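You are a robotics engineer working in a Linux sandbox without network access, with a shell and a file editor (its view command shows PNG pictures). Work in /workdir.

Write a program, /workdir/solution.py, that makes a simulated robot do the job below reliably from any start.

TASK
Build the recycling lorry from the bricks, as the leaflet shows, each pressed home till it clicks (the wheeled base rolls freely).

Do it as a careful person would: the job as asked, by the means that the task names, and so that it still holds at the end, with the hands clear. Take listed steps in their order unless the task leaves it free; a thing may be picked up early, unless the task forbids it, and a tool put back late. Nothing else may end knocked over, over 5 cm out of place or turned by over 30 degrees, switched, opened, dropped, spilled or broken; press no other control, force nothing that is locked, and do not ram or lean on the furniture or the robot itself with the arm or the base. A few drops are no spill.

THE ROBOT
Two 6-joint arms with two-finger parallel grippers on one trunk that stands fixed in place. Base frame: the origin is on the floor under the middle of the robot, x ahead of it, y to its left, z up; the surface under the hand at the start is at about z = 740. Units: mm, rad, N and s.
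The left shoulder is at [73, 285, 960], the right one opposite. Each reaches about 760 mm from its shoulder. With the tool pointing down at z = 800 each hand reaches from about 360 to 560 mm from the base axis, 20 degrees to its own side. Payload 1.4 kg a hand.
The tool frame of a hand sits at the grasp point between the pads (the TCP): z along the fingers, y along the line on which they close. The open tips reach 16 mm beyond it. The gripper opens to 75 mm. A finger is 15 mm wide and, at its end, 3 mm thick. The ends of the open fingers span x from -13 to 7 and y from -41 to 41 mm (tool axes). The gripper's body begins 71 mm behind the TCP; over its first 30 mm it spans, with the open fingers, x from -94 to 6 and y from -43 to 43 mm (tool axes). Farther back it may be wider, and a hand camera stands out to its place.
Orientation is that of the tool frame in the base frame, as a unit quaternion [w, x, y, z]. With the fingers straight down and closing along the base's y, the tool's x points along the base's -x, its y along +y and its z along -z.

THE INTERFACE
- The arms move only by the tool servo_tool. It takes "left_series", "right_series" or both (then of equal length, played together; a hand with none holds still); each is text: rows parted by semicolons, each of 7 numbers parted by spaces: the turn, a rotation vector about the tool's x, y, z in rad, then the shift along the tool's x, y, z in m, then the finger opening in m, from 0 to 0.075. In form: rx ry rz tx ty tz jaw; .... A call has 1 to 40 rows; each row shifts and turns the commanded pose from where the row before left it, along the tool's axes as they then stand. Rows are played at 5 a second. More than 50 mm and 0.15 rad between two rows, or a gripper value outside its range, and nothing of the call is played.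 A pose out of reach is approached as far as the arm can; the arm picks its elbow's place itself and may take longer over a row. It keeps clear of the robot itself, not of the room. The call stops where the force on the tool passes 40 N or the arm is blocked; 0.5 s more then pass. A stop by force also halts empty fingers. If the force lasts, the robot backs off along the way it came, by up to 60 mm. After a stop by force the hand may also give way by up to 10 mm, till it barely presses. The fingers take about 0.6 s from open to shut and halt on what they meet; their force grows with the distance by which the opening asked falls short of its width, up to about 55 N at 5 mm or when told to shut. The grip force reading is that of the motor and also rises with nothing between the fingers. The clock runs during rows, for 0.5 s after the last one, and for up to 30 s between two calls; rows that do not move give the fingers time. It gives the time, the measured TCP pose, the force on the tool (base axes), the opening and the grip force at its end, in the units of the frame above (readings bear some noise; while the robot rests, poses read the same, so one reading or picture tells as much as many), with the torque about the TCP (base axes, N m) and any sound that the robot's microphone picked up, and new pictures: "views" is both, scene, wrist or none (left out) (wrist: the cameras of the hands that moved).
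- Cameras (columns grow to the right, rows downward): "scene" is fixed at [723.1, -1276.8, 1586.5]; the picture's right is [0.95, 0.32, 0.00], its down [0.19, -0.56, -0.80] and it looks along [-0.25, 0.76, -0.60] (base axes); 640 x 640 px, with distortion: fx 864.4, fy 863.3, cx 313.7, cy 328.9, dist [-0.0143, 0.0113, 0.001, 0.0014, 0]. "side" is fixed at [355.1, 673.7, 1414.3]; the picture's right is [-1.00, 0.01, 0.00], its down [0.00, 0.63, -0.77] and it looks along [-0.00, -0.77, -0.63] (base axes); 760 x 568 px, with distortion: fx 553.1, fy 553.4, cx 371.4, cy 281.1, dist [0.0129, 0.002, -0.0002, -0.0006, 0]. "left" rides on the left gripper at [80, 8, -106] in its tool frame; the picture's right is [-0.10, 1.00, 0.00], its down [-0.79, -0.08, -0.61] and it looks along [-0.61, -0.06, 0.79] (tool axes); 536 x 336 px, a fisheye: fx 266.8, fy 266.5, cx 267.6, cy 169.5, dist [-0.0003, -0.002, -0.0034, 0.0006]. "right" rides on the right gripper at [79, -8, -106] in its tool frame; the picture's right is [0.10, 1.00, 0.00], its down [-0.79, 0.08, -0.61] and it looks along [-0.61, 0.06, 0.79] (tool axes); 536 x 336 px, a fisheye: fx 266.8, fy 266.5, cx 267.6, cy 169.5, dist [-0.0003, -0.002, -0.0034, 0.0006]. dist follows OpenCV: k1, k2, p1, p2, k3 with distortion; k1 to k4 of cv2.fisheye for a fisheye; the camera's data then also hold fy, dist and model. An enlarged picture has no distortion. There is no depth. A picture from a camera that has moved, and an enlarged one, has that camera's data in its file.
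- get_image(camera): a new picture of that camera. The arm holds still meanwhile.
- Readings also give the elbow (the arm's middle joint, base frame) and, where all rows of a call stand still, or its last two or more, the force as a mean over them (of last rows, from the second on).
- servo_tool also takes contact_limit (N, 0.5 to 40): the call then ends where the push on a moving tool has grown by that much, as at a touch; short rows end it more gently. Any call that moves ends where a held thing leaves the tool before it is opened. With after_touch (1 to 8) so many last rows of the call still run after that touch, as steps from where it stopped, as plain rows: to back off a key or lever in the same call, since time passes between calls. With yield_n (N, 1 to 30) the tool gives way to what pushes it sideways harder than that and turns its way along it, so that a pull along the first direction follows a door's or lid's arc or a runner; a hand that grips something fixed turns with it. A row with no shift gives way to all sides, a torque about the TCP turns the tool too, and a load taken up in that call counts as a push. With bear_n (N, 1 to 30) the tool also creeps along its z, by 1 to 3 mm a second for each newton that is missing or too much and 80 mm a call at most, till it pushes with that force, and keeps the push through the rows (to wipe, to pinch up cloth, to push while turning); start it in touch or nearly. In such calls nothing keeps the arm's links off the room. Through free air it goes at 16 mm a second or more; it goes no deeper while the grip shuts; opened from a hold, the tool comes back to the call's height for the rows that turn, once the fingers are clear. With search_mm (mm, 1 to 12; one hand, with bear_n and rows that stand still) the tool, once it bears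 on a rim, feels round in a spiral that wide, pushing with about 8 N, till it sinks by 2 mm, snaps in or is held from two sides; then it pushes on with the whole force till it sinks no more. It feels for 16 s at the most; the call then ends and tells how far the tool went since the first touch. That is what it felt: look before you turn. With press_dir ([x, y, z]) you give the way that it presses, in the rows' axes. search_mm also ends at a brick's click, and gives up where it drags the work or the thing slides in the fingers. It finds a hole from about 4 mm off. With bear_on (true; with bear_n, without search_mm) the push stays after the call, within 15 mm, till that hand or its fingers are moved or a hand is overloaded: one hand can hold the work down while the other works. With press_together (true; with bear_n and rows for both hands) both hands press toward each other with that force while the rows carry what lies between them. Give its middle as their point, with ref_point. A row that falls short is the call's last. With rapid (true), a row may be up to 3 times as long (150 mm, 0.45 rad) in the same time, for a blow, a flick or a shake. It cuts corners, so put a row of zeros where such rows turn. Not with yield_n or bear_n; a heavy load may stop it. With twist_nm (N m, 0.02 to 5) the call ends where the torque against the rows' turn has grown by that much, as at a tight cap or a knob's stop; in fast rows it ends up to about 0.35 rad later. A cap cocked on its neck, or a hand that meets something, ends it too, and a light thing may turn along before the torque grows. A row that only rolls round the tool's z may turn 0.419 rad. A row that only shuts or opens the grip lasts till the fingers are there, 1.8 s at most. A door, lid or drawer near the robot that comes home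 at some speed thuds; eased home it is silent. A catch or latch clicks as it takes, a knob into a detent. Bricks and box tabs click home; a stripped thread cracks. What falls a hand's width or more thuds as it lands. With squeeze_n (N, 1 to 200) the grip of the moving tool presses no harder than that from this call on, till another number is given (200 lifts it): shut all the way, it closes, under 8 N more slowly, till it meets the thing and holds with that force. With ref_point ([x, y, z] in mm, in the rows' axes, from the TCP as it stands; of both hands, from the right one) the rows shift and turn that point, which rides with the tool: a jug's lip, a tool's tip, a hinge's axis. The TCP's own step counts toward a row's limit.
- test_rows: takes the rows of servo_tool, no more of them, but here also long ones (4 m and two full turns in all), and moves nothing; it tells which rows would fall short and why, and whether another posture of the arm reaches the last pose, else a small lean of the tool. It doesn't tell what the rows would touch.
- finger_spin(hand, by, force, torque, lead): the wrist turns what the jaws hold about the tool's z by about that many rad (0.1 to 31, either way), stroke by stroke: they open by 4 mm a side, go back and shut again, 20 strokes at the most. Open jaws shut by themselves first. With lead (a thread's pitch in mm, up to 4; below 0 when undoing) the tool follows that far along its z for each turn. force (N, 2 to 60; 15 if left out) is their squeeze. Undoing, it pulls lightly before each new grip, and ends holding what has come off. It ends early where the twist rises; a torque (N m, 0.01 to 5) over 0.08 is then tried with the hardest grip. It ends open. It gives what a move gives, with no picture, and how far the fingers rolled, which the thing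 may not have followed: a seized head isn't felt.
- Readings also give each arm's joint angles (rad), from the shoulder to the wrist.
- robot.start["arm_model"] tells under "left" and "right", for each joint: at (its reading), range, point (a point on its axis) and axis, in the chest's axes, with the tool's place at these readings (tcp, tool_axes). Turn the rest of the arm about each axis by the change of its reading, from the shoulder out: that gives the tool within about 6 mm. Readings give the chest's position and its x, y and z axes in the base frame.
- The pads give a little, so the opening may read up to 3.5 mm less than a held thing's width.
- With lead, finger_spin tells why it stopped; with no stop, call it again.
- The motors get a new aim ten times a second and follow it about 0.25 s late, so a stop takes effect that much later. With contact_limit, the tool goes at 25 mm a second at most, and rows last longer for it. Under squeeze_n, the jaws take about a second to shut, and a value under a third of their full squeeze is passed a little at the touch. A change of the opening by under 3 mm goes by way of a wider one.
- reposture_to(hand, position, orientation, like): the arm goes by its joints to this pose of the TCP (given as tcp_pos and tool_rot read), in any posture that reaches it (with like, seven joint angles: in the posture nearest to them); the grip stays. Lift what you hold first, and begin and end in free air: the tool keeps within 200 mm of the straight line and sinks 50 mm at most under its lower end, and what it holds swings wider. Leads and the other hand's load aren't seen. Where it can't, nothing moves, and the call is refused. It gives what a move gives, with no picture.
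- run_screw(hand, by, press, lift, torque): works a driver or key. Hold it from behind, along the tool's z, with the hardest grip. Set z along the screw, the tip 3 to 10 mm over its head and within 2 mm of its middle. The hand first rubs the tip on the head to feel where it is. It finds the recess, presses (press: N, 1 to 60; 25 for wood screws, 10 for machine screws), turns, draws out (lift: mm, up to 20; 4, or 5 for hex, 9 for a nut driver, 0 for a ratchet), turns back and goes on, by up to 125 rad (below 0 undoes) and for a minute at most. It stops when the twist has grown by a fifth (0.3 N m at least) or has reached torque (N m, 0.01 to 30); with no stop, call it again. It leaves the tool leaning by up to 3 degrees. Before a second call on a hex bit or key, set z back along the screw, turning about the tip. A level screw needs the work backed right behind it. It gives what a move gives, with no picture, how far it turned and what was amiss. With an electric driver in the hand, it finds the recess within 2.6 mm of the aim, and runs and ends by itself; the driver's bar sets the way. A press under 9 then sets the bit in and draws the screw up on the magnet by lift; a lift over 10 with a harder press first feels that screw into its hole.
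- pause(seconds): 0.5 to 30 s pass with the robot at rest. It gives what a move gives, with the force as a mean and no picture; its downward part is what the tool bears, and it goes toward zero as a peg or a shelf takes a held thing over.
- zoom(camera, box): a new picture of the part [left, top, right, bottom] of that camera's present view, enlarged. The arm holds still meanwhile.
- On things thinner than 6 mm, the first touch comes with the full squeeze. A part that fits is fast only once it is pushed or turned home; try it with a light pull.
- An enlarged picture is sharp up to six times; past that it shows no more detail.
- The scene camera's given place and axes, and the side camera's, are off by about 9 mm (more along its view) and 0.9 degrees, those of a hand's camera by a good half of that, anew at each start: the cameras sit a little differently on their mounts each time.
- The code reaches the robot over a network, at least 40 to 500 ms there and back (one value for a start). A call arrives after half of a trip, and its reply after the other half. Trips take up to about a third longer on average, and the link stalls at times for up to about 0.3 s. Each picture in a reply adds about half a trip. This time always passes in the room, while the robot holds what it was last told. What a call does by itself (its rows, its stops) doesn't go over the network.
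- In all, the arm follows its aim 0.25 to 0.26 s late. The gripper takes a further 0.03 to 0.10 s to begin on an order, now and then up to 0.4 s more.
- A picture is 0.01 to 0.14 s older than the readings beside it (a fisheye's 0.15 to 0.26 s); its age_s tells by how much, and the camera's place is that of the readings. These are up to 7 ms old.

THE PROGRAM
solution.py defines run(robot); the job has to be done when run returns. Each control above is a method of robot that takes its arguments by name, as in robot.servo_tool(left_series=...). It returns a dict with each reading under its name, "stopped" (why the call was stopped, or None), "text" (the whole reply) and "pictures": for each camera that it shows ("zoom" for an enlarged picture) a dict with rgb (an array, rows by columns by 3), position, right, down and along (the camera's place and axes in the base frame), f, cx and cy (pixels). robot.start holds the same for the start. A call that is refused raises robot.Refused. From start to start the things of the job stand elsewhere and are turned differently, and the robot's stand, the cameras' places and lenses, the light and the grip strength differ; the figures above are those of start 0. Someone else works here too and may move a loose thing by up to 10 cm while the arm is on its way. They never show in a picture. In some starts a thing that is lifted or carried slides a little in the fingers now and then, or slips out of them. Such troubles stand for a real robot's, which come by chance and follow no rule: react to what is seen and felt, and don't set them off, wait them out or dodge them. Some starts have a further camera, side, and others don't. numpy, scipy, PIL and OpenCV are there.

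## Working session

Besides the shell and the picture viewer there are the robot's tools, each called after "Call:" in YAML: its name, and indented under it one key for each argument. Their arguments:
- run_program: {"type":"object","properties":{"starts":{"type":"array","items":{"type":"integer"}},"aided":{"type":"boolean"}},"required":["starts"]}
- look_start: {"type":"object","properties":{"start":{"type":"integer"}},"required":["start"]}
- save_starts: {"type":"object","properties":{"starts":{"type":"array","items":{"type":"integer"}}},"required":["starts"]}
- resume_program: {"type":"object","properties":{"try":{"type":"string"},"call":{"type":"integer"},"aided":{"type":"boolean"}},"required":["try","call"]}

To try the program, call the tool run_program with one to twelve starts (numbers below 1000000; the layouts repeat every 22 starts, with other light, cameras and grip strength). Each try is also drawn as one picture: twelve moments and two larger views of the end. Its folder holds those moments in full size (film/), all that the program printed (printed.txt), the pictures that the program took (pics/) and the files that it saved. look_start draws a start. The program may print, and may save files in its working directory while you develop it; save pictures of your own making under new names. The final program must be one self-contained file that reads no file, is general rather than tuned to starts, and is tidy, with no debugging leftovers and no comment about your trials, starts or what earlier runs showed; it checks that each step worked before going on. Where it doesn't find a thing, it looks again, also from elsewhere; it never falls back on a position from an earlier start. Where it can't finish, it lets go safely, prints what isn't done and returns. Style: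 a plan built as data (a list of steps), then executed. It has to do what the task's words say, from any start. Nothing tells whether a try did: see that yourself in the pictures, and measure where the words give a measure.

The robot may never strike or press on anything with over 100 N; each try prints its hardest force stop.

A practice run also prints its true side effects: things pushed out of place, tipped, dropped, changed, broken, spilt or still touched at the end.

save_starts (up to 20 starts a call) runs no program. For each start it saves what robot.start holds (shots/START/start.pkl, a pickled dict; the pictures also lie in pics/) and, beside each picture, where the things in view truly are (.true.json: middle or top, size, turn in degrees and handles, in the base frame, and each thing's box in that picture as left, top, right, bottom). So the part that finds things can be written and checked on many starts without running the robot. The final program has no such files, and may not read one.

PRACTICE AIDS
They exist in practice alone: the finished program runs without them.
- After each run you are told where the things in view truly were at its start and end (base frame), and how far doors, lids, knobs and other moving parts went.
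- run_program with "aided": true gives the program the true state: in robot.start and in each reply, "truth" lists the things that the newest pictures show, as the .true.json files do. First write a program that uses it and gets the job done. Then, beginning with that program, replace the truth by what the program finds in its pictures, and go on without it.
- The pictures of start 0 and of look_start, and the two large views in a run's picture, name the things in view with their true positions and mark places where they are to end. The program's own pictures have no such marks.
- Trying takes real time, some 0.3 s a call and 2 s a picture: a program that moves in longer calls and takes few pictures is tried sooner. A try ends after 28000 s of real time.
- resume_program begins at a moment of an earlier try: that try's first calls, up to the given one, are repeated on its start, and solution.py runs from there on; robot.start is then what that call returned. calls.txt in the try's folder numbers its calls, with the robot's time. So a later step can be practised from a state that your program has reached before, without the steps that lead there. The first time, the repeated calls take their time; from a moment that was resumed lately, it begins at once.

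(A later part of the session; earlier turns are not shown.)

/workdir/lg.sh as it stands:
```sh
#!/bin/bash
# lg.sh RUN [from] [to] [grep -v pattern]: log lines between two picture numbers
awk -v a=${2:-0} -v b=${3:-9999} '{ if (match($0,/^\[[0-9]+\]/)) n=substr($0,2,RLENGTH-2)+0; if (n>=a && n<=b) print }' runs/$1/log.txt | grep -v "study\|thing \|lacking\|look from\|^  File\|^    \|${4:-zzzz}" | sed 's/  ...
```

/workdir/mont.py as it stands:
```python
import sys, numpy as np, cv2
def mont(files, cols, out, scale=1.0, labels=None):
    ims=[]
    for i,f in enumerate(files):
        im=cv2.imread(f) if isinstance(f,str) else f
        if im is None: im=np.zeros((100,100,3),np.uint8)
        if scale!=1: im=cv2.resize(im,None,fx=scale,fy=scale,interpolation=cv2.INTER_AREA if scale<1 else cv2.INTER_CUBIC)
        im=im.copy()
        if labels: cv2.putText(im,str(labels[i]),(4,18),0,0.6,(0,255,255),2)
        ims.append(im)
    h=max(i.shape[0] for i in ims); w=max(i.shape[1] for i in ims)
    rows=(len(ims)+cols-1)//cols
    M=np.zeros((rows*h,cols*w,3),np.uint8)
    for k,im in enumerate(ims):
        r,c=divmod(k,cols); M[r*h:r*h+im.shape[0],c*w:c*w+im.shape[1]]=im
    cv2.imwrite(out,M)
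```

View /workdir/v/a.png

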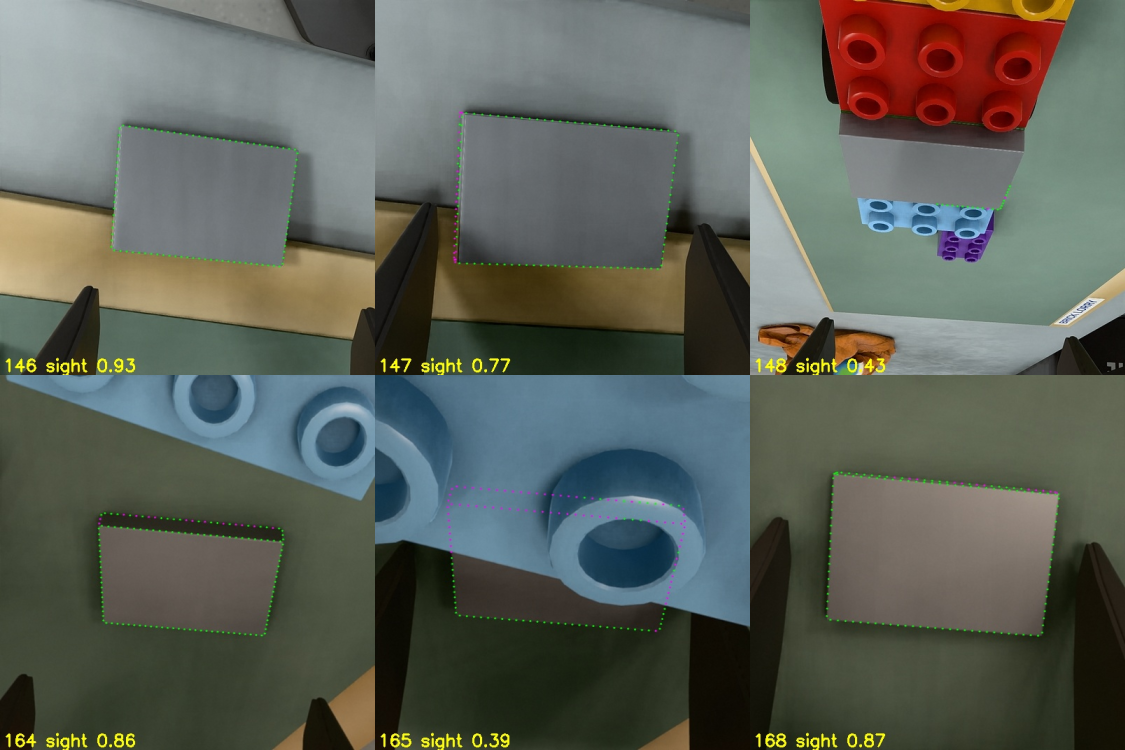

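```bash
cd /workdir; last(){ grep '=====' runs/025_start$1/log.txt | tail -1 | awk -F'[][]' '{print $2}'; }; for s in 120 128; do W=125 ./lg.sh 025_start$s $(last $s) 999 'trim\|slots\|sight\|DONE' | head -34; echo; done; W=125 ./lg.sh 025_start131 $(last 131) 999 'trim\|slots\|DONE' | head -14; echo; W=150 ./lg.sh 025_start123 17 999 'trim\|slots' | uniq -c | tail -8; grep 'thing green\|berth\|lacking' runs/025_start123/log.txt | tail -4| sed 's/  */ /g'
```

```text
[142] ===== grey tile 48.0 70.4 [513.5 -384. 749.] yaw 150.0 up [0. 0.] cpu 132 wall 2475
[142] direct 0.0
[144] at grip [1.92 -0.29 1.63] force [-1.1 0.7 0.3]
[145] at grip [5.6 -1.06 -2.34] force [-1.5 0.1 0.6]
[146] at grip [-9.13 1.96 2.45] force [0.9 0.7 -0.3]
[147] at grip [3.61 -1.71 1.6] force [-0.4 -0.2 0.2]
[148] held 0.91 [0.02 -0.34 0.22] [-0.1 0.1 0.1] opening 46.8
[148] tips [-3.69 0.01 2.16] lean -13
[149] cmp 0.8 0.82 held [-0.93 -0.23 -0.85] [-0.1 0.1 0.1] lorry [-4.67 -2.1 0.97] [0.1 0.1 -0.3]
[150] cmp 0.8 0.8 held [1.43 0.59 1.48] [3.3 -0.2 -2.9] lorry [-1.32 0.98 -0.6] [0. 0.2 -0.]
[151] cmp 0.77 0.79 held [0.81 0.54 0.97] [0.8 -0.5 -0.5] lorry [1.15 -0.38 0.49] [0. -0.1 0.1]
[151] peck [-1.01 0.32 6.74] [0.7 -0.5 -0.8] level [-1.89 0.15] rolled 1.3 drift [1.22 1.17 0.] [0.2 0.1 0.1] F [-0.4 -0.4 6.
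[151] seating the grey tile has slid too far in the fingers
[151] TROUBLE the grey tile has slid too far in the fingers
[151] direct 0.0
[153] at grip [0.47 -1.81 1.85] force [-2.4 -0.1 -0.9]
[154] at grip [5.93 -0.36 -2.67] force [-0.5 0.2 1.9]
[155] at grip [-8.05 2.34 3.78] force [0. 0.7 0.4]
[156] at grip [9.1 -2.26 -2.6] force [-1.4 0.7 -0.4]
[156] TROUBLE the fingers did not get down beside the part
[156] direct 2.0
[158] at grip [2.03 -1.19 1.56] force [0.9 -0.1 1.]
[159] at grip [1.45 0.2 1.69] force [-1.6 0.7 1.]
[160] at grip [0.87 -1.26 2.1] force [-0.4 0.7 0.7]
[161] at grip [0.51 -0.67 1.89] force [-0.4 0. 1.9]
[162] held 0.84 [0.36 0.18 0.62] [-0.3 -0.1 0.3] opening 46.4
[162] tips [-0.82 0.11 2.04] lean -13
[163] cmp 0.85 0.81 held [-0.88 -0.09 -0.75] [0.6 0.1 -0.5] lorry [-4.81 -1.92 0.65] [0.1 0.1 -0.2]
[164] cmp 0.75 0.8 held [2.01 1.11 1.97] [5.5 -0.5 -4.8] lorry [-0.45 0.18 -0.31] [-0.1 0.3 0.]
[165] cmp 0.84 0.77 held [-0.02 0.12 0.15] [-1.8 -0.2 1.7] lorry [-0.37 -0.84 0.5] [0. -0.1 -0.1]
[165] peck [-1. -0.4 7.56] [-2.4 -0.2 1.8] level [-1.9 -0.66] rolled -0.2 drift [1.22 1.17 0.] [0.2 0.1 0.1] F [-0.8 0.4 5.9]
[166] cmp 0.81 0.79 held [0.99 0.53 0.93] [0.1 -0.5 -0.1] lorry [1.15 0.45 0.42] [-0. -0.2 0.2]
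[166] peck [0.51 -1.28 7.79] [0. -0.4 -0.6] level [-0.41 -1.46] rolled 1.4 drift [0.55 0.94 0.] [-0.2 -0. 0.5] F [1.1 0.2 6.1
[166] seating the grey tile has slid too far in the fingers

[174] ===== grey tile -48.0 70.4 [610.4 130. 749.] yaw 51.6 up [-0. -0.] cpu 114 wall 2400
[174] direct inf
[174] shift with left 0.4 0.5 width 32.0 48.0 tool z [-0. -0.57 -0.82]
[176] at grip [5.23 6.13 1.06] force [-0.1 0.4 2.2]
[177] at grip [5.16 5.87 1.07] force [2.5 0.3 3.2]
[178] at grip [4.42 3.26 1.18] force [0.7 0.7 1.6]
[179] at grip [4.02 3.3 1.2] force [-4.1 1.7 1.7]
[179] TROUBLE the fingers did not get down beside the part
[179] direct inf
[179] shift with left 0.9 1.4 width 32.0 48.0 tool z [-0. -0.57 -0.82]
[181] at grip [3.66 6.76 0.97] force [-1.1 1.1 1.3]
[182] at grip [3.47 5.17 1.] force [-0.1 0.1 2.2]
[183] at grip [3.99 4.5 1.01] force [-1.3 1.5 2.2]
[184] at grip [4.48 3.51 1.11] force [-0.3 0.1 1.6]
[184] TROUBLE the fingers did not get down beside the part
[184] direct inf
[184] shift with left 0.9 1.0 width 32.0 48.0 tool z [-0. -0.57 -0.82]
[186] at grip [4.89 5.86 1.08] force [0.7 0. 1.5]
[187] at grip [5. 5.66 1.09] force [-0.1 0.6 1.8]
[188] at grip [3.64 3.95 1.16] force [-2.6 0.5 1.8]
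[189] at grip [3.38 3.89 1.07] force [-4. 1.1 1.7]
[189] TROUBLE the fingers did not get down beside the part
[189] direct inf
[189] shift with left 2.2 2.2 width 48.0 64.0 tool z [0.57 -0.14 -0.81]
[191] at grip [3.49 3.37 1.23] force [-7. 3.7 2.3]
[192] at grip [2.92 3.58 1.17] force [0.3 0.4 1.9]
[193] at grip [2.56 3.87 1.24] force [-4.6 2.6 2.6]
[194] at grip [2.61 3.94 1.17] force [-1.8 -0.5 1.9]
[194] TROUBLE the fingers did not get down beside the part
[194] direct inf
[194] shift with left 2.4 2.5 width 32.0 48.0 tool z [-0. -0.57 -0.82]
[196] at grip [3.57 7.46 0.96] force [0.3 1. 1.5]
[197] at grip [4.12 4.73 1.2] force [-0.7 0.6 2.5]
[198] at grip [4.01 4.08 1.21] force [-1.3 1. 2.1]

[89] sight 6 0.82 [-0.53 0.16 -0.44] [0.2 -0.7 0.1]
[89] ===== red brick 16.0 51.2 [197.5 -210.2 740.9] yaw 1.6 up [0.4 -0.2] cpu 101 wall 1546
[89] direct inf
[89] shift with right 0.5 0.8 width 48.0 64.0 tool z [-0.21 -0. -0.98]
[90] sight 14 0.81 [-1.87 -0.54 0.11] [-0.2 0.5 0.1]
[91] sight 5 0.03 [1.94 1.51 -0.12] [-0.8 0.4 0.3]
[92] sight 30 0.14 [9.02 9.89 2.96] [-1.5 4.2 -2.1]
[92] TROUBLE the red brick is not where it was
[92] direct inf
[92] shift with right 0.2 0.4 width 48.0 64.0 tool z [0. 0. -1.]
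[93] sight 14 0.11 [-5.39 -2.2 3.81] [-0.7 -3.6 -1.2]
[94] sight 30 0.11 [-4.5 -17.54 5.38] [1.1 -6.5 -2.5]
[94] TROUBLE the red brick is not where it was
[94] direct inf

      1 [17] held 0.76 [0.02 0.94 -0.05] [0. 0. 0.] opening 46.9
      1 [17] put 0.0 [443.5 -180. 749.] yaw 114.0 up [0. 0.]
      1 [18] sight 14 0.79 [-0.29 -2.4 1.3] [-0.5 -0.1 -0.2]
      1 [18] ===== green brick 48.0 32.0 [634.3 19.4 744.7] yaw -0.0 up [17.9 0.1] cpu 63 wall 737
     16 [18] direct inf
      1 [18] end cpu 67 wall 748 rss 176
[0] lacking [] unseen 0.08 mat [485.5 -96.5 0. 132. 394. 749. ]
[0] thing green brick 4 506 [632.8 19.9 744.5] yaw 0.0 up [17.9 0.1] [17.7]
[0] thing green brick 3 460 [305.4 303.2 744.9] yaw 30.8 up [-10.2 -0.3] [13.8]
[1] berth [ 443.5 -180. 749. ] yaw 114.0 up [0. 0.] base [ 526.4 -115.9 750.5] yaw 91.8 up [-0.3 -0.3]
```

```bash
cd /workdir; python3 - <<'E'
from mont import *
mont([f'runs/025_start120/dbg/{k:03d}.jpg' for k in (145,149,151)]+[f'runs/025_start131/dbg/{k:03d}.jpg' for k in (90,91,93)],3,'v/a.png',0.7)
E
grep -h 'robot:' runs/02[135]_start*/log.txt | sed 's/^\[[0-9]*\] *//; s/[0-9]\+/N/g' | cut -c1-150 | sort | uniq -c | sort -rn | head -20; grep '\[14[2-8]\].*trim' runs/025_start120/log.txt | sed 's/  */ /g'
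```

```text
    630 robot: ['stops so far: N, the hardest at N N']
    179 robot: ['heard: click']
    134 robot: ['stops so far: N']
     15 robot: ['stops so far: N, the hardest at N N', 'stopped in row N (right hand): the force on the tool passed its limit at N N (the readings are from af
     12 robot: ['heard: click', 'stops so far: N, the hardest at N N']
     10 robot: ['heard: click', 'stopped in row N (right hand): the force on the tool passed its limit at N N (the readings are from after the stop); the comm
      8 robot: ['heard: pop']
      6 robot: ['stops so far: N, the hardest at N N', 'stopped in row N (right hand): the arm was blocked; the commanded pose is now the measured one']
      6 robot: ['stopped in row N (right hand): the force on the tool passed its limit at N N (the readings are from after the stop); the commanded pose is no
      5 robot: ['heard: click', 'stops so far: N, the hardest at N N', 'stopped in row N (right hand): the force on the tool passed its limit at N N (the read
      3 robot: ['heard: pop', 'stops so far: N, the hardest at N N']
      3 robot: ['heard: click, pop, click']
      3 robot: ['heard: click', 'stops so far: N']
      2 robot: ['stops so far: N', 'stopped in row N (right hand): the arm was blocked; the commanded pose is now the measured one']
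      2 robot: ['heard: thud']
      2 robot: ['heard: pop, click']
      2 robot: ['heard: click, pop']
      2 robot: ['heard: click', 'stops so far: N', 'stopped in row N (right hand): the arm was blocked; the commanded pose is now the measured one']
      1 robot: ['stopped in row N (right hand): the held thing left the tool; the commanded pose is now the measured one']
      1 robot: ['heard: pop, click', 'stops so far: N, the hardest at N N']
```

View /workdir/v/a.png

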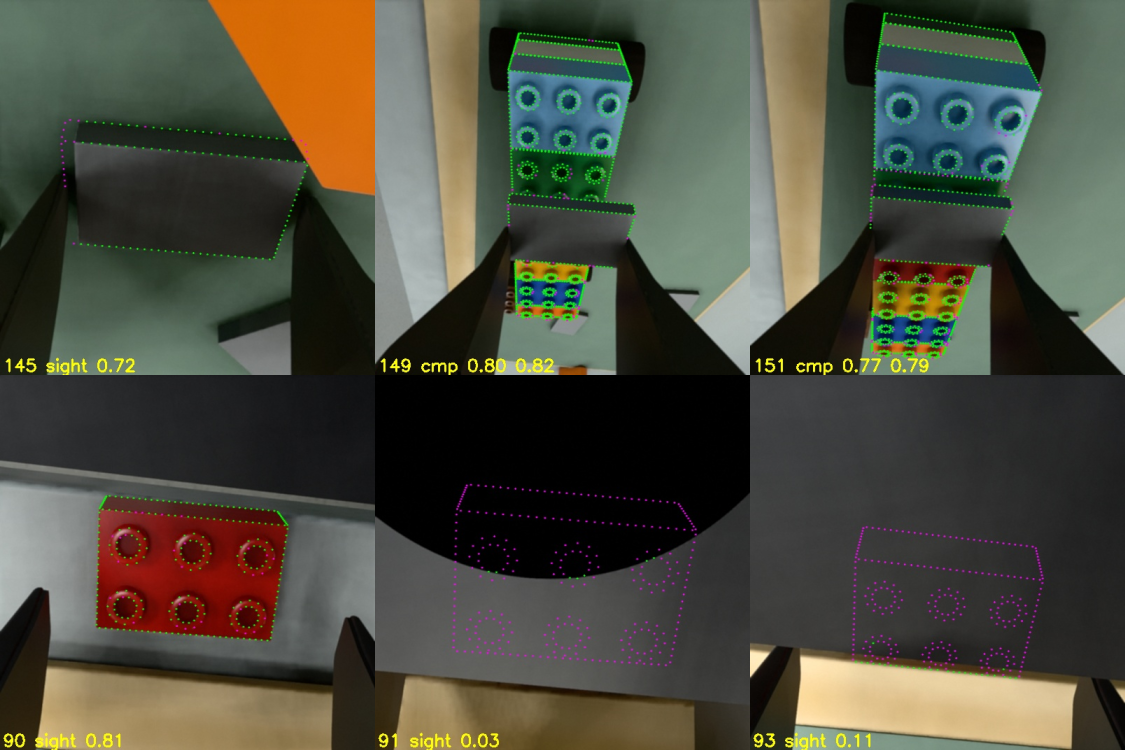

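```bash
cd /workdir; ls; wc -l src/*
```

```text
__pycache__
base.py
build.sh
dev.py
dm.py
err0.pkl
err11.pkl
err14.pkl
err4.pkl
exp
last.sh
lg.sh
mont.py
old
p1.py
p2.py
p3.py
pecks.txt
pics
plot.py
runs
shots
solution.py
src
src_v1
src_v2
src_v3
start0
t1.pkl
t1.py
t10.py
t11.py
t2.py
t20.py
t21.py
t22.py
t23.py
t24.py
t25.py
t26.py
t27.py
t28.py
t29.py
t3.py
t30.py
t31.py
t32.py
t33.py
t34.py
t35.py
t36.py
t37.py
t38.py
t4.py
t40.py
t41.py
t42.py
t43.py
t44.py
t5.py
t6.py
t7.py
t8.py
t9.py
v
    97 src/a_geom.py
   118 src/b_shapes.py
   204 src/c_view.py
    69 src/d_chain.py
   274 src/e_arm.py
    90 src/f_spot.py
   115 src/g_identify.py
   243 src/h_world.py
   173 src/i_plan.py
   188 src/j_survey.py
   180 src/k_handle.py
   172 src/l_seat.py
   209 src/m_build.py
    38 src/z_main.py
  2170 total
```

```bash
cd /workdir; cat src/a_geom.py src/b_shapes.py src/c_view.py
```

```text
"""Builds the recycling lorry of the leaflet from loose bricks."""
import contextlib
import itertools
import re

import cv2
import numpy as np
from scipy.spatial.transform import Rotation


# ------------------------------------------------------------------ geometry (mm, rad)

X, Y, Z = np.eye(3)
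DEG = np.pi / 180


def turn(vector):
    return cv2.Rodrigues(np.asarray(vector, float))[0]


def turn_of(matrix):
    return Rotation.from_matrix(matrix).as_rotvec()


def pose(place=(0, 0, 0), axes=None):
    frame = np.eye(4)
    frame[:3, 3] = place
    if axes is not None:
        frame[:3, :3] = axes
    return frame


def flat(x, y, z, yaw=0.0):
    return pose((x, y, z), turn(Z * yaw))


def inverse(frame):
    return pose(-frame[:3, :3].T @ frame[:3, 3], frame[:3, :3].T)


def apply(frame, points):
    return np.asarray(points, float) @ frame[:3, :3].T + frame[:3, 3]


def carried(frames, points):
    """Points that ride with a frame, for each of many poses of it."""
    return points @ frames[:, :3, :3].transpose(0, 2, 1) + frames[:, None, :3, 3]


def shifted(frame, offset):
    return pose(frame[:3, 3] + offset, frame[:3, :3])


def nudged(frame, step):
    """The frame after a shift (step[:3]) and a turn (step[3:]) along its own axes."""
    return frame @ pose(step[:3], turn(step[3:]))


def difference(start, end):
    """The step for nudged() that leads from one frame to another."""
    relative = inverse(start) @ end
    return np.r_[relative[:3, 3], turn_of(relative[:3, :3])]


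def yaw_of(frame):
    return np.arctan2(frame[1, 0], frame[0, 0])


def tilt_of(frame):
    return np.arccos(np.clip(frame[2, 2], -1, 1))


def wrap(angle, period=2 * np.pi):
    return (angle + period / 2) % period - period / 2


def length(vector):
    return np.linalg.norm(vector, axis=-1)


def unit(vector):
    return vector / (length(vector)[..., None] + 1e-12)


def box_gap(points, box):
    """The distance from points to an upright box that reaches down to the floor (below 0 inside).

    A box is given by x, y, yaw, half length, half width and top."""
    x, y, yaw, half_x, half_y, top = box
    local = (points - [x, y, top]) @ turn(Z * yaw)
    over = np.concatenate([abs(local[..., :2]) - [half_x, half_y], local[..., 2:]], axis=-1)
    return length(np.maximum(over, 0)) + np.minimum(over.max(axis=-1), 0)


def side_gap(points, box):
    """The same as seen from above."""
    return box_gap(points * [1, 1, 0], box)


# ------------------------------------------------------------------ shapes of the parts

PITCH, PLAY, BEVEL = 16.0, 0.25, 0.15
BRICK, PLATE = 19.2, 6.4
STUD_HEIGHT, STUD_OUTER, STUD_INNER = 4.15, 4.6, 2.92
BASE_DECK, BASE_BELLY = 32.0, 21.7


class Body:
    """Convex solids and hollow studs, with points along their edges."""

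    def __init__(self, edges, solids, studs):
        self.edges = edges  # a row holds a point, its tangent and the normals of two faces
        self.solids = solids  # each an array of planes: n . x + d <= 0 inside
        self.studs = studs  # the middle of each stud's foot

    def moved(self, frame):
        axes, place = frame[:3, :3], frame[:3, 3]
        edges = self.edges @ axes.T
        edges[:, 0] += place
        solids = [np.c_[s[:, :3] @ axes.T, s[:, 3] - s[:, :3] @ axes.T @ place]
                  for s in self.solids]
        return Body(edges, solids, apply(frame, self.studs))

    def topped(self, other):
        """This body with another set on top of it, less the studs which that covers."""
        def free(points):
            planes = other.solids[0]
            return (points @ planes[:, :3].T + planes[:, 3]).max(axis=1) > -0.5

        return Body(np.r_[self.edges[free(self.edges[:, 0])], other.edges], self.solids + other.solids,
                    np.r_[self.studs[free(self.studs + 2 * Z)], other.studs])

    def hides(self, points, eye, margin=-0.25):
        """Which points the solids, grown by the margin, hide from the eye."""
        hidden = np.zeros(len(points), bool)
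        for planes in self.solids:
            here = points @ planes[:, :3].T + planes[:, 3] - margin
            rise = (eye - points) @ planes[:, :3].T
            cut = -here / np.where(np.abs(rise) < 1e-9, 1e-9, rise)
            enter = np.where(rise <= -1e-9, cut, 0).max(axis=1)
            leave = np.where(rise > -1e-9, cut, 1).min(axis=1)
            hidden |= enter < leave
        return hidden

    def visible(self, edges, eye):
        """Those of its edge points that an eye at this place sees."""
        sight = eye - edges[:, 0]
        facing = np.einsum('nij,nj->ni', edges[:, 2:], unit(sight)).max(axis=1) > 0.05
        edges, sight = edges[facing], sight[facing]
        points = edges[:, 0]
        hidden = self.hides(points, eye)
        if len(self.studs):
            climb = self.studs[:, 2] + STUD_HEIGHT - points[:, 2:]
            near = (climb > 0.5) & (climb < 30)
            for drop in (0.0, STUD_HEIGHT / 2):
                share = np.maximum(climb - drop, 0) / np.maximum(sight[:, 2:], 1e-3)
                dx = points[:, :1] + share * sight[:, :1] - self.studs[:, 0]
                dy = points[:, 1:2] + share * sight[:, 1:2] - self.studs[:, 1]
                hidden |= (near & (dx * dx + dy * dy < (STUD_OUTER + 0.3) ** 2)).any(axis=1)
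        return edges[~hidden]


def prism(profile, width, studs=(), spacing=1.6):
    """A profile in x and z (anticlockwise), drawn out along y, with studs on top."""
    corners = np.array([(x, 0, z) for x, z in profile], float)
    sides = np.roll(corners, -1, axis=0) - corners
    normals = np.cross(Y, unit(sides))
    edges = []

    def line(start, end, first, second):
        count = max(2, int(length(end - start) / spacing))
        for share in (np.arange(count) + 0.5) / count:
            edges.append([start + share * (end - start), unit(end - start), first, second])

    half = Y * width / 2
    for k, corner in enumerate(corners):
        line(corner - half, corner + half, normals[k - 1], normals[k])
        for sign in (-1, 1):
            line(corner + sign * half, corner + sides[k] + sign * half, normals[k], sign * Y)
    studs = np.array([(x, y, corners[:, 2].max()) for x, y in studs]).reshape(-1, 3)
    for stud, angle in itertools.product(studs, np.arange(12) * np.pi / 6):
        for radius, phase in ((STUD_OUTER, 0), (STUD_INNER, np.pi / 12)):
            out = np.array([np.cos(angle + phase), np.sin(angle + phase), 0])
            edges.append([stud + radius * out + Z * STUD_HEIGHT, np.cross(Z, out), Z, Z])
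    planes = np.c_[normals, -(normals * corners).sum(axis=1)]
    planes = np.r_[planes, [[0, 1, 0, -width / 2], [0, -1, 0, -width / 2]]]
    return Body(np.array(edges), [planes], studs)


def block(rows, height, bottom=0.0, studded=True):
    """A part three studs wide; its origin is under its middle, its y runs across the lorry."""
    half = rows * PITCH / 2 - PLAY
    studs = [((r - (rows - 1) / 2) * PITCH, c * PITCH) for r in range(rows) for c in (-1, 0, 1)]
    low, high = bottom + BEVEL, height - BEVEL
    return prism([(-half, low), (half, low), (half, high), (-half, high)],
                 3 * PITCH - 2 * PLAY, studs if studded else ())


def slope():
    half, high = PITCH - PLAY, BRICK - BEVEL
    return prism([(-half, BEVEL), (half, BEVEL), (half, high), (0.6, high), (-half, 6.6)],
                 3 * PITCH - 2 * PLAY, [(PITCH / 2, c * PITCH) for c in (-1, 0, 1)])


SHAPES = {'brick': block(2, BRICK), 'plate': block(2, PLATE), 'bar': block(1, BRICK),
          'tile': block(2, PLATE, studded=False), 'slope': slope(),
          'base': block(12, BASE_DECK, BASE_BELLY)}
SIZES = {'brick': (32, 48, BRICK), 'plate': (32, 48, PLATE), 'tile': (32, 48, PLATE),
         'slope': (32, 48, BRICK), 'bar': (16, 48, BRICK), 'base': (192, 48, BASE_DECK)}
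TRACK = 76.0  # the base's width over its wheels
CORNERS = np.array(list(itertools.product((-0.5, 0.5), (-0.5, 0.5), (0, 1))))


def middle_of(shape, frame):
    return apply(frame, Z * SIZES[shape][2] / 2)


# ------------------------------------------------------------------ fitting a shape to a picture

def edge_field(rgb, blur, valid=None):
    """Per pixel: the edge's direction as a doubled angle, and its strength over the grain."""
    smooth = cv2.GaussianBlur(np.sqrt(rgb.astype(np.float32) + 4) * 20, (0, 0), blur)
    gx, gy = (cv2.Scharr(smooth, cv2.CV_32F, k, 1 - k) for k in (1, 0))
    xx, yy, xy = ((a * b) @ np.ones(3, np.float32) for a, b in ((gx, gx), (gy, gy), (gx, gy)))
    sample = (xx + yy)[::4, ::4]
    if valid is not None and valid[::4, ::4].any():
        sample = sample[valid[::4, ::4]]
    grain = np.percentile(sample, 35) + 300 / blur ** 2
    return np.dstack([xx - yy, 2 * xy, xx + yy]) / np.float32(grain)


class View:
    """An enlarged picture of a hand camera. All poses here are in the camera's frame."""

    def __init__(self, picture):
        self.rgb = np.ascontiguousarray(picture['rgb'])
        self.focal = float(picture['f'])
        self.centre = np.array([picture['cx'], picture['cy']], float) - 0.5
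        self.size = np.array(self.rgb.shape[1::-1])
        self.screens = []  # bodies that may stand before what is looked at
        self._fields = {}

    def project(self, points):
        return self.centre + self.focal * points[..., :2] / np.maximum(points[..., 2:], 1.0)

    def rays(self, pixels):
        pixels = np.asarray(pixels, float)
        return np.concatenate([(pixels - self.centre) / self.focal,
                               np.ones(pixels.shape[:-1] + (1,))], axis=-1)

    def field(self, blur):
        if blur not in self._fields:
            self._fields[blur] = edge_field(self.rgb, blur)
        return self._fields[blur]

    def coarse(self, shrink):
        """The directions of the edges in a picture that is so many times smaller."""
        if ('coarse', shrink) not in self._fields:
            field = self.field(1.0 if shrink < 3 else 2.0)
            field = cv2.GaussianBlur(field[..., :2] / (field[..., 2:] + 25), (0, 0), 0.6 * shrink)
            self._fields['coarse', shrink] = np.ascontiguousarray(field[::shrink, ::shrink])
        return self._fields['coarse', shrink]

    def outline(self, body, frame):
        """The body's visible edge points, their pixels and the edges' normals in the picture."""
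        points = apply(frame, body.edges[:, 0])
        pixels = self.project(points)
        inside = ((pixels > 4) & (pixels < self.size - 5)).all(axis=1) & (points[:, 2] > 20)
        edges = body.visible(body.edges[inside], inverse(frame)[:3, 3])
        for screen, margin in self.screens:
            edges = edges[~screen.hides(apply(frame, edges[:, 0]), np.zeros(3), margin)]
        return (edges, *self.trace(edges, frame))

    def colour(self, points, least=1):
        """The colour at those of the points that are in view, if there are so many."""
        pixels = self.project(points).round().astype(int)
        shown = ((pixels >= 0) & (pixels < self.size)).all(axis=1)
        for screen, margin in self.screens:
            shown &= ~screen.hides(points, np.zeros(3), margin)
        if shown.sum() < least:
            return None
        return np.median(self.rgb[pixels[shown, 1], pixels[shown, 0]], axis=0)

    def trace(self, edges, frame):
        pixels = self.project(apply(frame, edges[:, 0]))
        along = unit(self.project(apply(frame, edges[:, 0] + 0.1 * edges[:, 1])) - pixels)
        return pixels, along[:, ::-1] * [1, -1]

    def across(self, pixels, normals, offsets, blur):
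        """Edge strength along each normal, counting only edges that run the model's way."""
        spots = (pixels[:, None] + offsets[:, None] * normals[:, None]).astype(np.float32)
        found = cv2.remap(self.field(blur), spots, None, cv2.INTER_LINEAR)
        doubled = np.c_[normals[:, 0] ** 2 - normals[:, 1] ** 2, 2 * normals.prod(axis=1)]
        agreement = (found[..., :2] * doubled[:, None]).sum(axis=2) / (found[..., 2] + 1e-6)
        return np.sqrt(found[..., 2]) * np.clip(agreement, 0, 1) ** 2

    def matches(self, pixels, normals, reach, blur):
        """For each point the offset to the best edge near it, and how clear that edge is."""
        step = max(0.7, blur * 0.7)
        offsets = np.arange(-np.ceil(2 * reach / step) - 1, np.ceil(2 * reach / step) + 2) * step
        strength = self.across(pixels, normals, offsets, blur)
        left, middle, right = strength[:, :-2], strength[:, 1:-1], strength[:, 2:]
        clear = np.where((middle > left) & (middle >= right), middle ** 2 / (middle ** 2 + 16), 0)
        best = (clear * np.sqrt(middle) * np.exp(-0.5 * (offsets[1:-1] / reach) ** 2)).argmax(axis=1)
        rows = np.arange(len(best))
        left, middle, right = left[rows, best], middle[rows, best], right[rows, best]
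        fine = np.clip((right - left) / (2 * (2 * middle - left - right) + 1e-6), -0.5, 0.5)
        return offsets[best + 1] + fine * step, clear[rows, best]

    def fit(self, body, frame, reach=2.0, prior=None):
        """Moves the body till its edges lie on the picture's; reach is the first error in mm.

        A prior is a pose with the spread of its six steps. Returns the pose and its score."""
        scale = self.focal / frame[2, 3]
        finest = max(1.2, 0.22 * scale)
        reach = max(reach * scale, finest)
        stages = np.geomspace(reach, finest, 2 + int(2.2 * np.log(reach / finest)))
        for reach in (*stages, finest):
            edges, pixels, normals = self.outline(body, frame)
            if len(edges) < 20:
                return frame, 0.0
            offsets, clear = self.matches(pixels, normals, reach, 1.0 if reach < 6 else 2.0)
            targets = pixels + offsets[:, None] * normals
            for _ in range(3):
                points = apply(frame, edges[:, 0])
                misses = ((targets - self.project(points)) * normals).sum(axis=1)
                pull = np.c_[normals, -(normals * points[:, :2]).sum(axis=1) / points[:, 2]]
                pull = (pull * self.focal / points[:, 2:]) @ frame[:3, :3]
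                slopes = np.c_[pull, np.cross(edges[:, 0], pull)]
                weights = clear / (1 + (2 * misses / reach) ** 2) ** 2 / reach ** 2
                normal = (slopes.T * weights) @ slopes + np.diag([0.05] * 3 + [30.0] * 3)
                push = (slopes.T * weights) @ misses
                if prior is not None:
                    stiffness = 1 / np.square(prior[1])
                    normal += np.diag(stiffness)
                    push += stiffness * difference(frame, prior[0])
                frame = nudged(frame, np.linalg.solve(normal, push))
        return frame, self.score(body, frame)

    def support(self, body, frame):
        """The visible edge points, and for each how well the picture bears it out (0 to 1)."""
        edges, pixels, normals = self.outline(body, frame)
        if len(edges) < 20:
            return edges, np.zeros(len(edges))
        reach = max(1.2, 0.22 * self.focal / frame[2, 3])
        offsets, clear = self.matches(pixels, normals, reach, 1.0)
        return edges, clear * np.exp(-0.5 * (offsets / reach) ** 2)

    def score(self, body, frame):
        borne = self.support(body, frame)[1]
        return float(borne.sum() / max(len(borne), 40))

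    def slide(self, body, frame, radius, keep=3):
        """The best places for the body within a radius (mm), shifted square to the line of sight."""
        scale = self.focal / frame[2, 3]
        _, pixels, normals = self.outline(body, frame)
        if len(pixels) < 20:
            return []
        shrink = int(np.clip(round(scale * 0.7), 1, 6))
        span = int(radius * scale / shrink) + 1
        cells = np.round(pixels / shrink).astype(int)
        low = cells.min(axis=0)
        pattern = np.zeros((*(cells.max(axis=0) - low + 1)[::-1], 2), np.float32)
        doubled = np.c_[normals[:, 0] ** 2 - normals[:, 1] ** 2, 2 * normals.prod(axis=1)]
        np.add.at(pattern, tuple((cells - low).T[::-1]), doubled / len(cells))
        padded = cv2.copyMakeBorder(self.coarse(shrink), span, span + 1, span, span + 1, 0)
        window = padded[low[1]:low[1] + pattern.shape[0] + 2 * span,
                        low[0]:low[0] + pattern.shape[1] + 2 * span]
        scores = cv2.matchTemplate(window, pattern, cv2.TM_CCORR)
        rows, columns = np.nonzero(scores == cv2.dilate(scores, np.ones((5, 5))))
        places = []
        for k in np.argsort(-scores[rows, columns])[:keep]:
            offset = (np.array([columns[k], rows[k], span]) - span) * shrink / scale
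            places.append((scores[rows[k], columns[k]], shifted(frame, offset)))
        return places

    def find(self, body, guesses, radius, reach=2.0, spread=None, tries=4):
        """The best fit of the body near any of the guessed poses, and its score."""
        places = [place for guess in guesses for place in self.slide(body, guess, radius)]
        places.sort(key=lambda place: -place[0])
        fits = [self.fit(body, frame, reach, None if spread is None else (frame, spread))
                for _, frame in places[:tries]]
        return max(fits, key=lambda fit: fit[1], default=(guesses[0], 0.0))

    def scan(self, body, frame, spans):
        """Tries a long body at shifts along its own axes and turns about its z, up to the spans.

        Gives the merit and the pose of each of the best few."""
        edges, pixels, normals = self.outline(body, frame)
        if len(edges) < 20:
            return []
        depths = apply(frame, edges[:, 0])[:, 2]
        chosen = np.searchsorted(np.cumsum(depths ** -2), np.linspace(0, (depths ** -2).sum(), 352)[1:-1])
        points, normals = edges[chosen, 0], normals[chosen]
        doubled = np.c_[normals[:, 0] ** 2 - normals[:, 1] ** 2, 2 * normals.prod(axis=1)]
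        counts = np.ceil(np.divide(spans, (1.0, 1.2, 1.6, 1.6 * DEG))).astype(int)
        ranges = [np.linspace(-span, span, 2 * count + 1) for span, count in zip(spans, counts)]
        shifts = np.array(list(itertools.product(*ranges[:3]))) @ frame[:3, :3].T
        shrink = int(np.clip(round(0.7 * self.focal / depths[chosen].mean()), 1, 6))
        pivot, found = pose(points.mean(axis=0)), []
        for yaw in ranges[3]:
            turned = frame @ pivot @ flat(0, 0, 0, yaw) @ inverse(pivot)
            spots = self.project(np.float32(apply(turned, points)) + np.float32(shifts)[:, None]) / shrink
            merits = cv2.remap(self.coarse(shrink), np.float32(spots), None, cv2.INTER_LINEAR)
            merits = merits.reshape(len(shifts), -1) @ np.float32(doubled).ravel() / len(points)
            for _ in range(2):
                best = merits.argmax()
                found.append((merits[best], shifted(turned, shifts[best])))
                merits[abs((shifts - shifts[best]) @ frame[:3, 0]) < 1.9] = -1
        return sorted(found, key=lambda place: -place[0])

    def track(self, body, frame, spans):
        """The best fit of a long body within the spans of a guess, and its score."""
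        best = (frame, 0.0)
        for _, start in self.scan(body, frame, spans)[:4]:
            best = max(best, self.fit(body, start, 1.2), key=lambda fit: fit[1])
            if best[1] > 0.76:
                break
        return best
```

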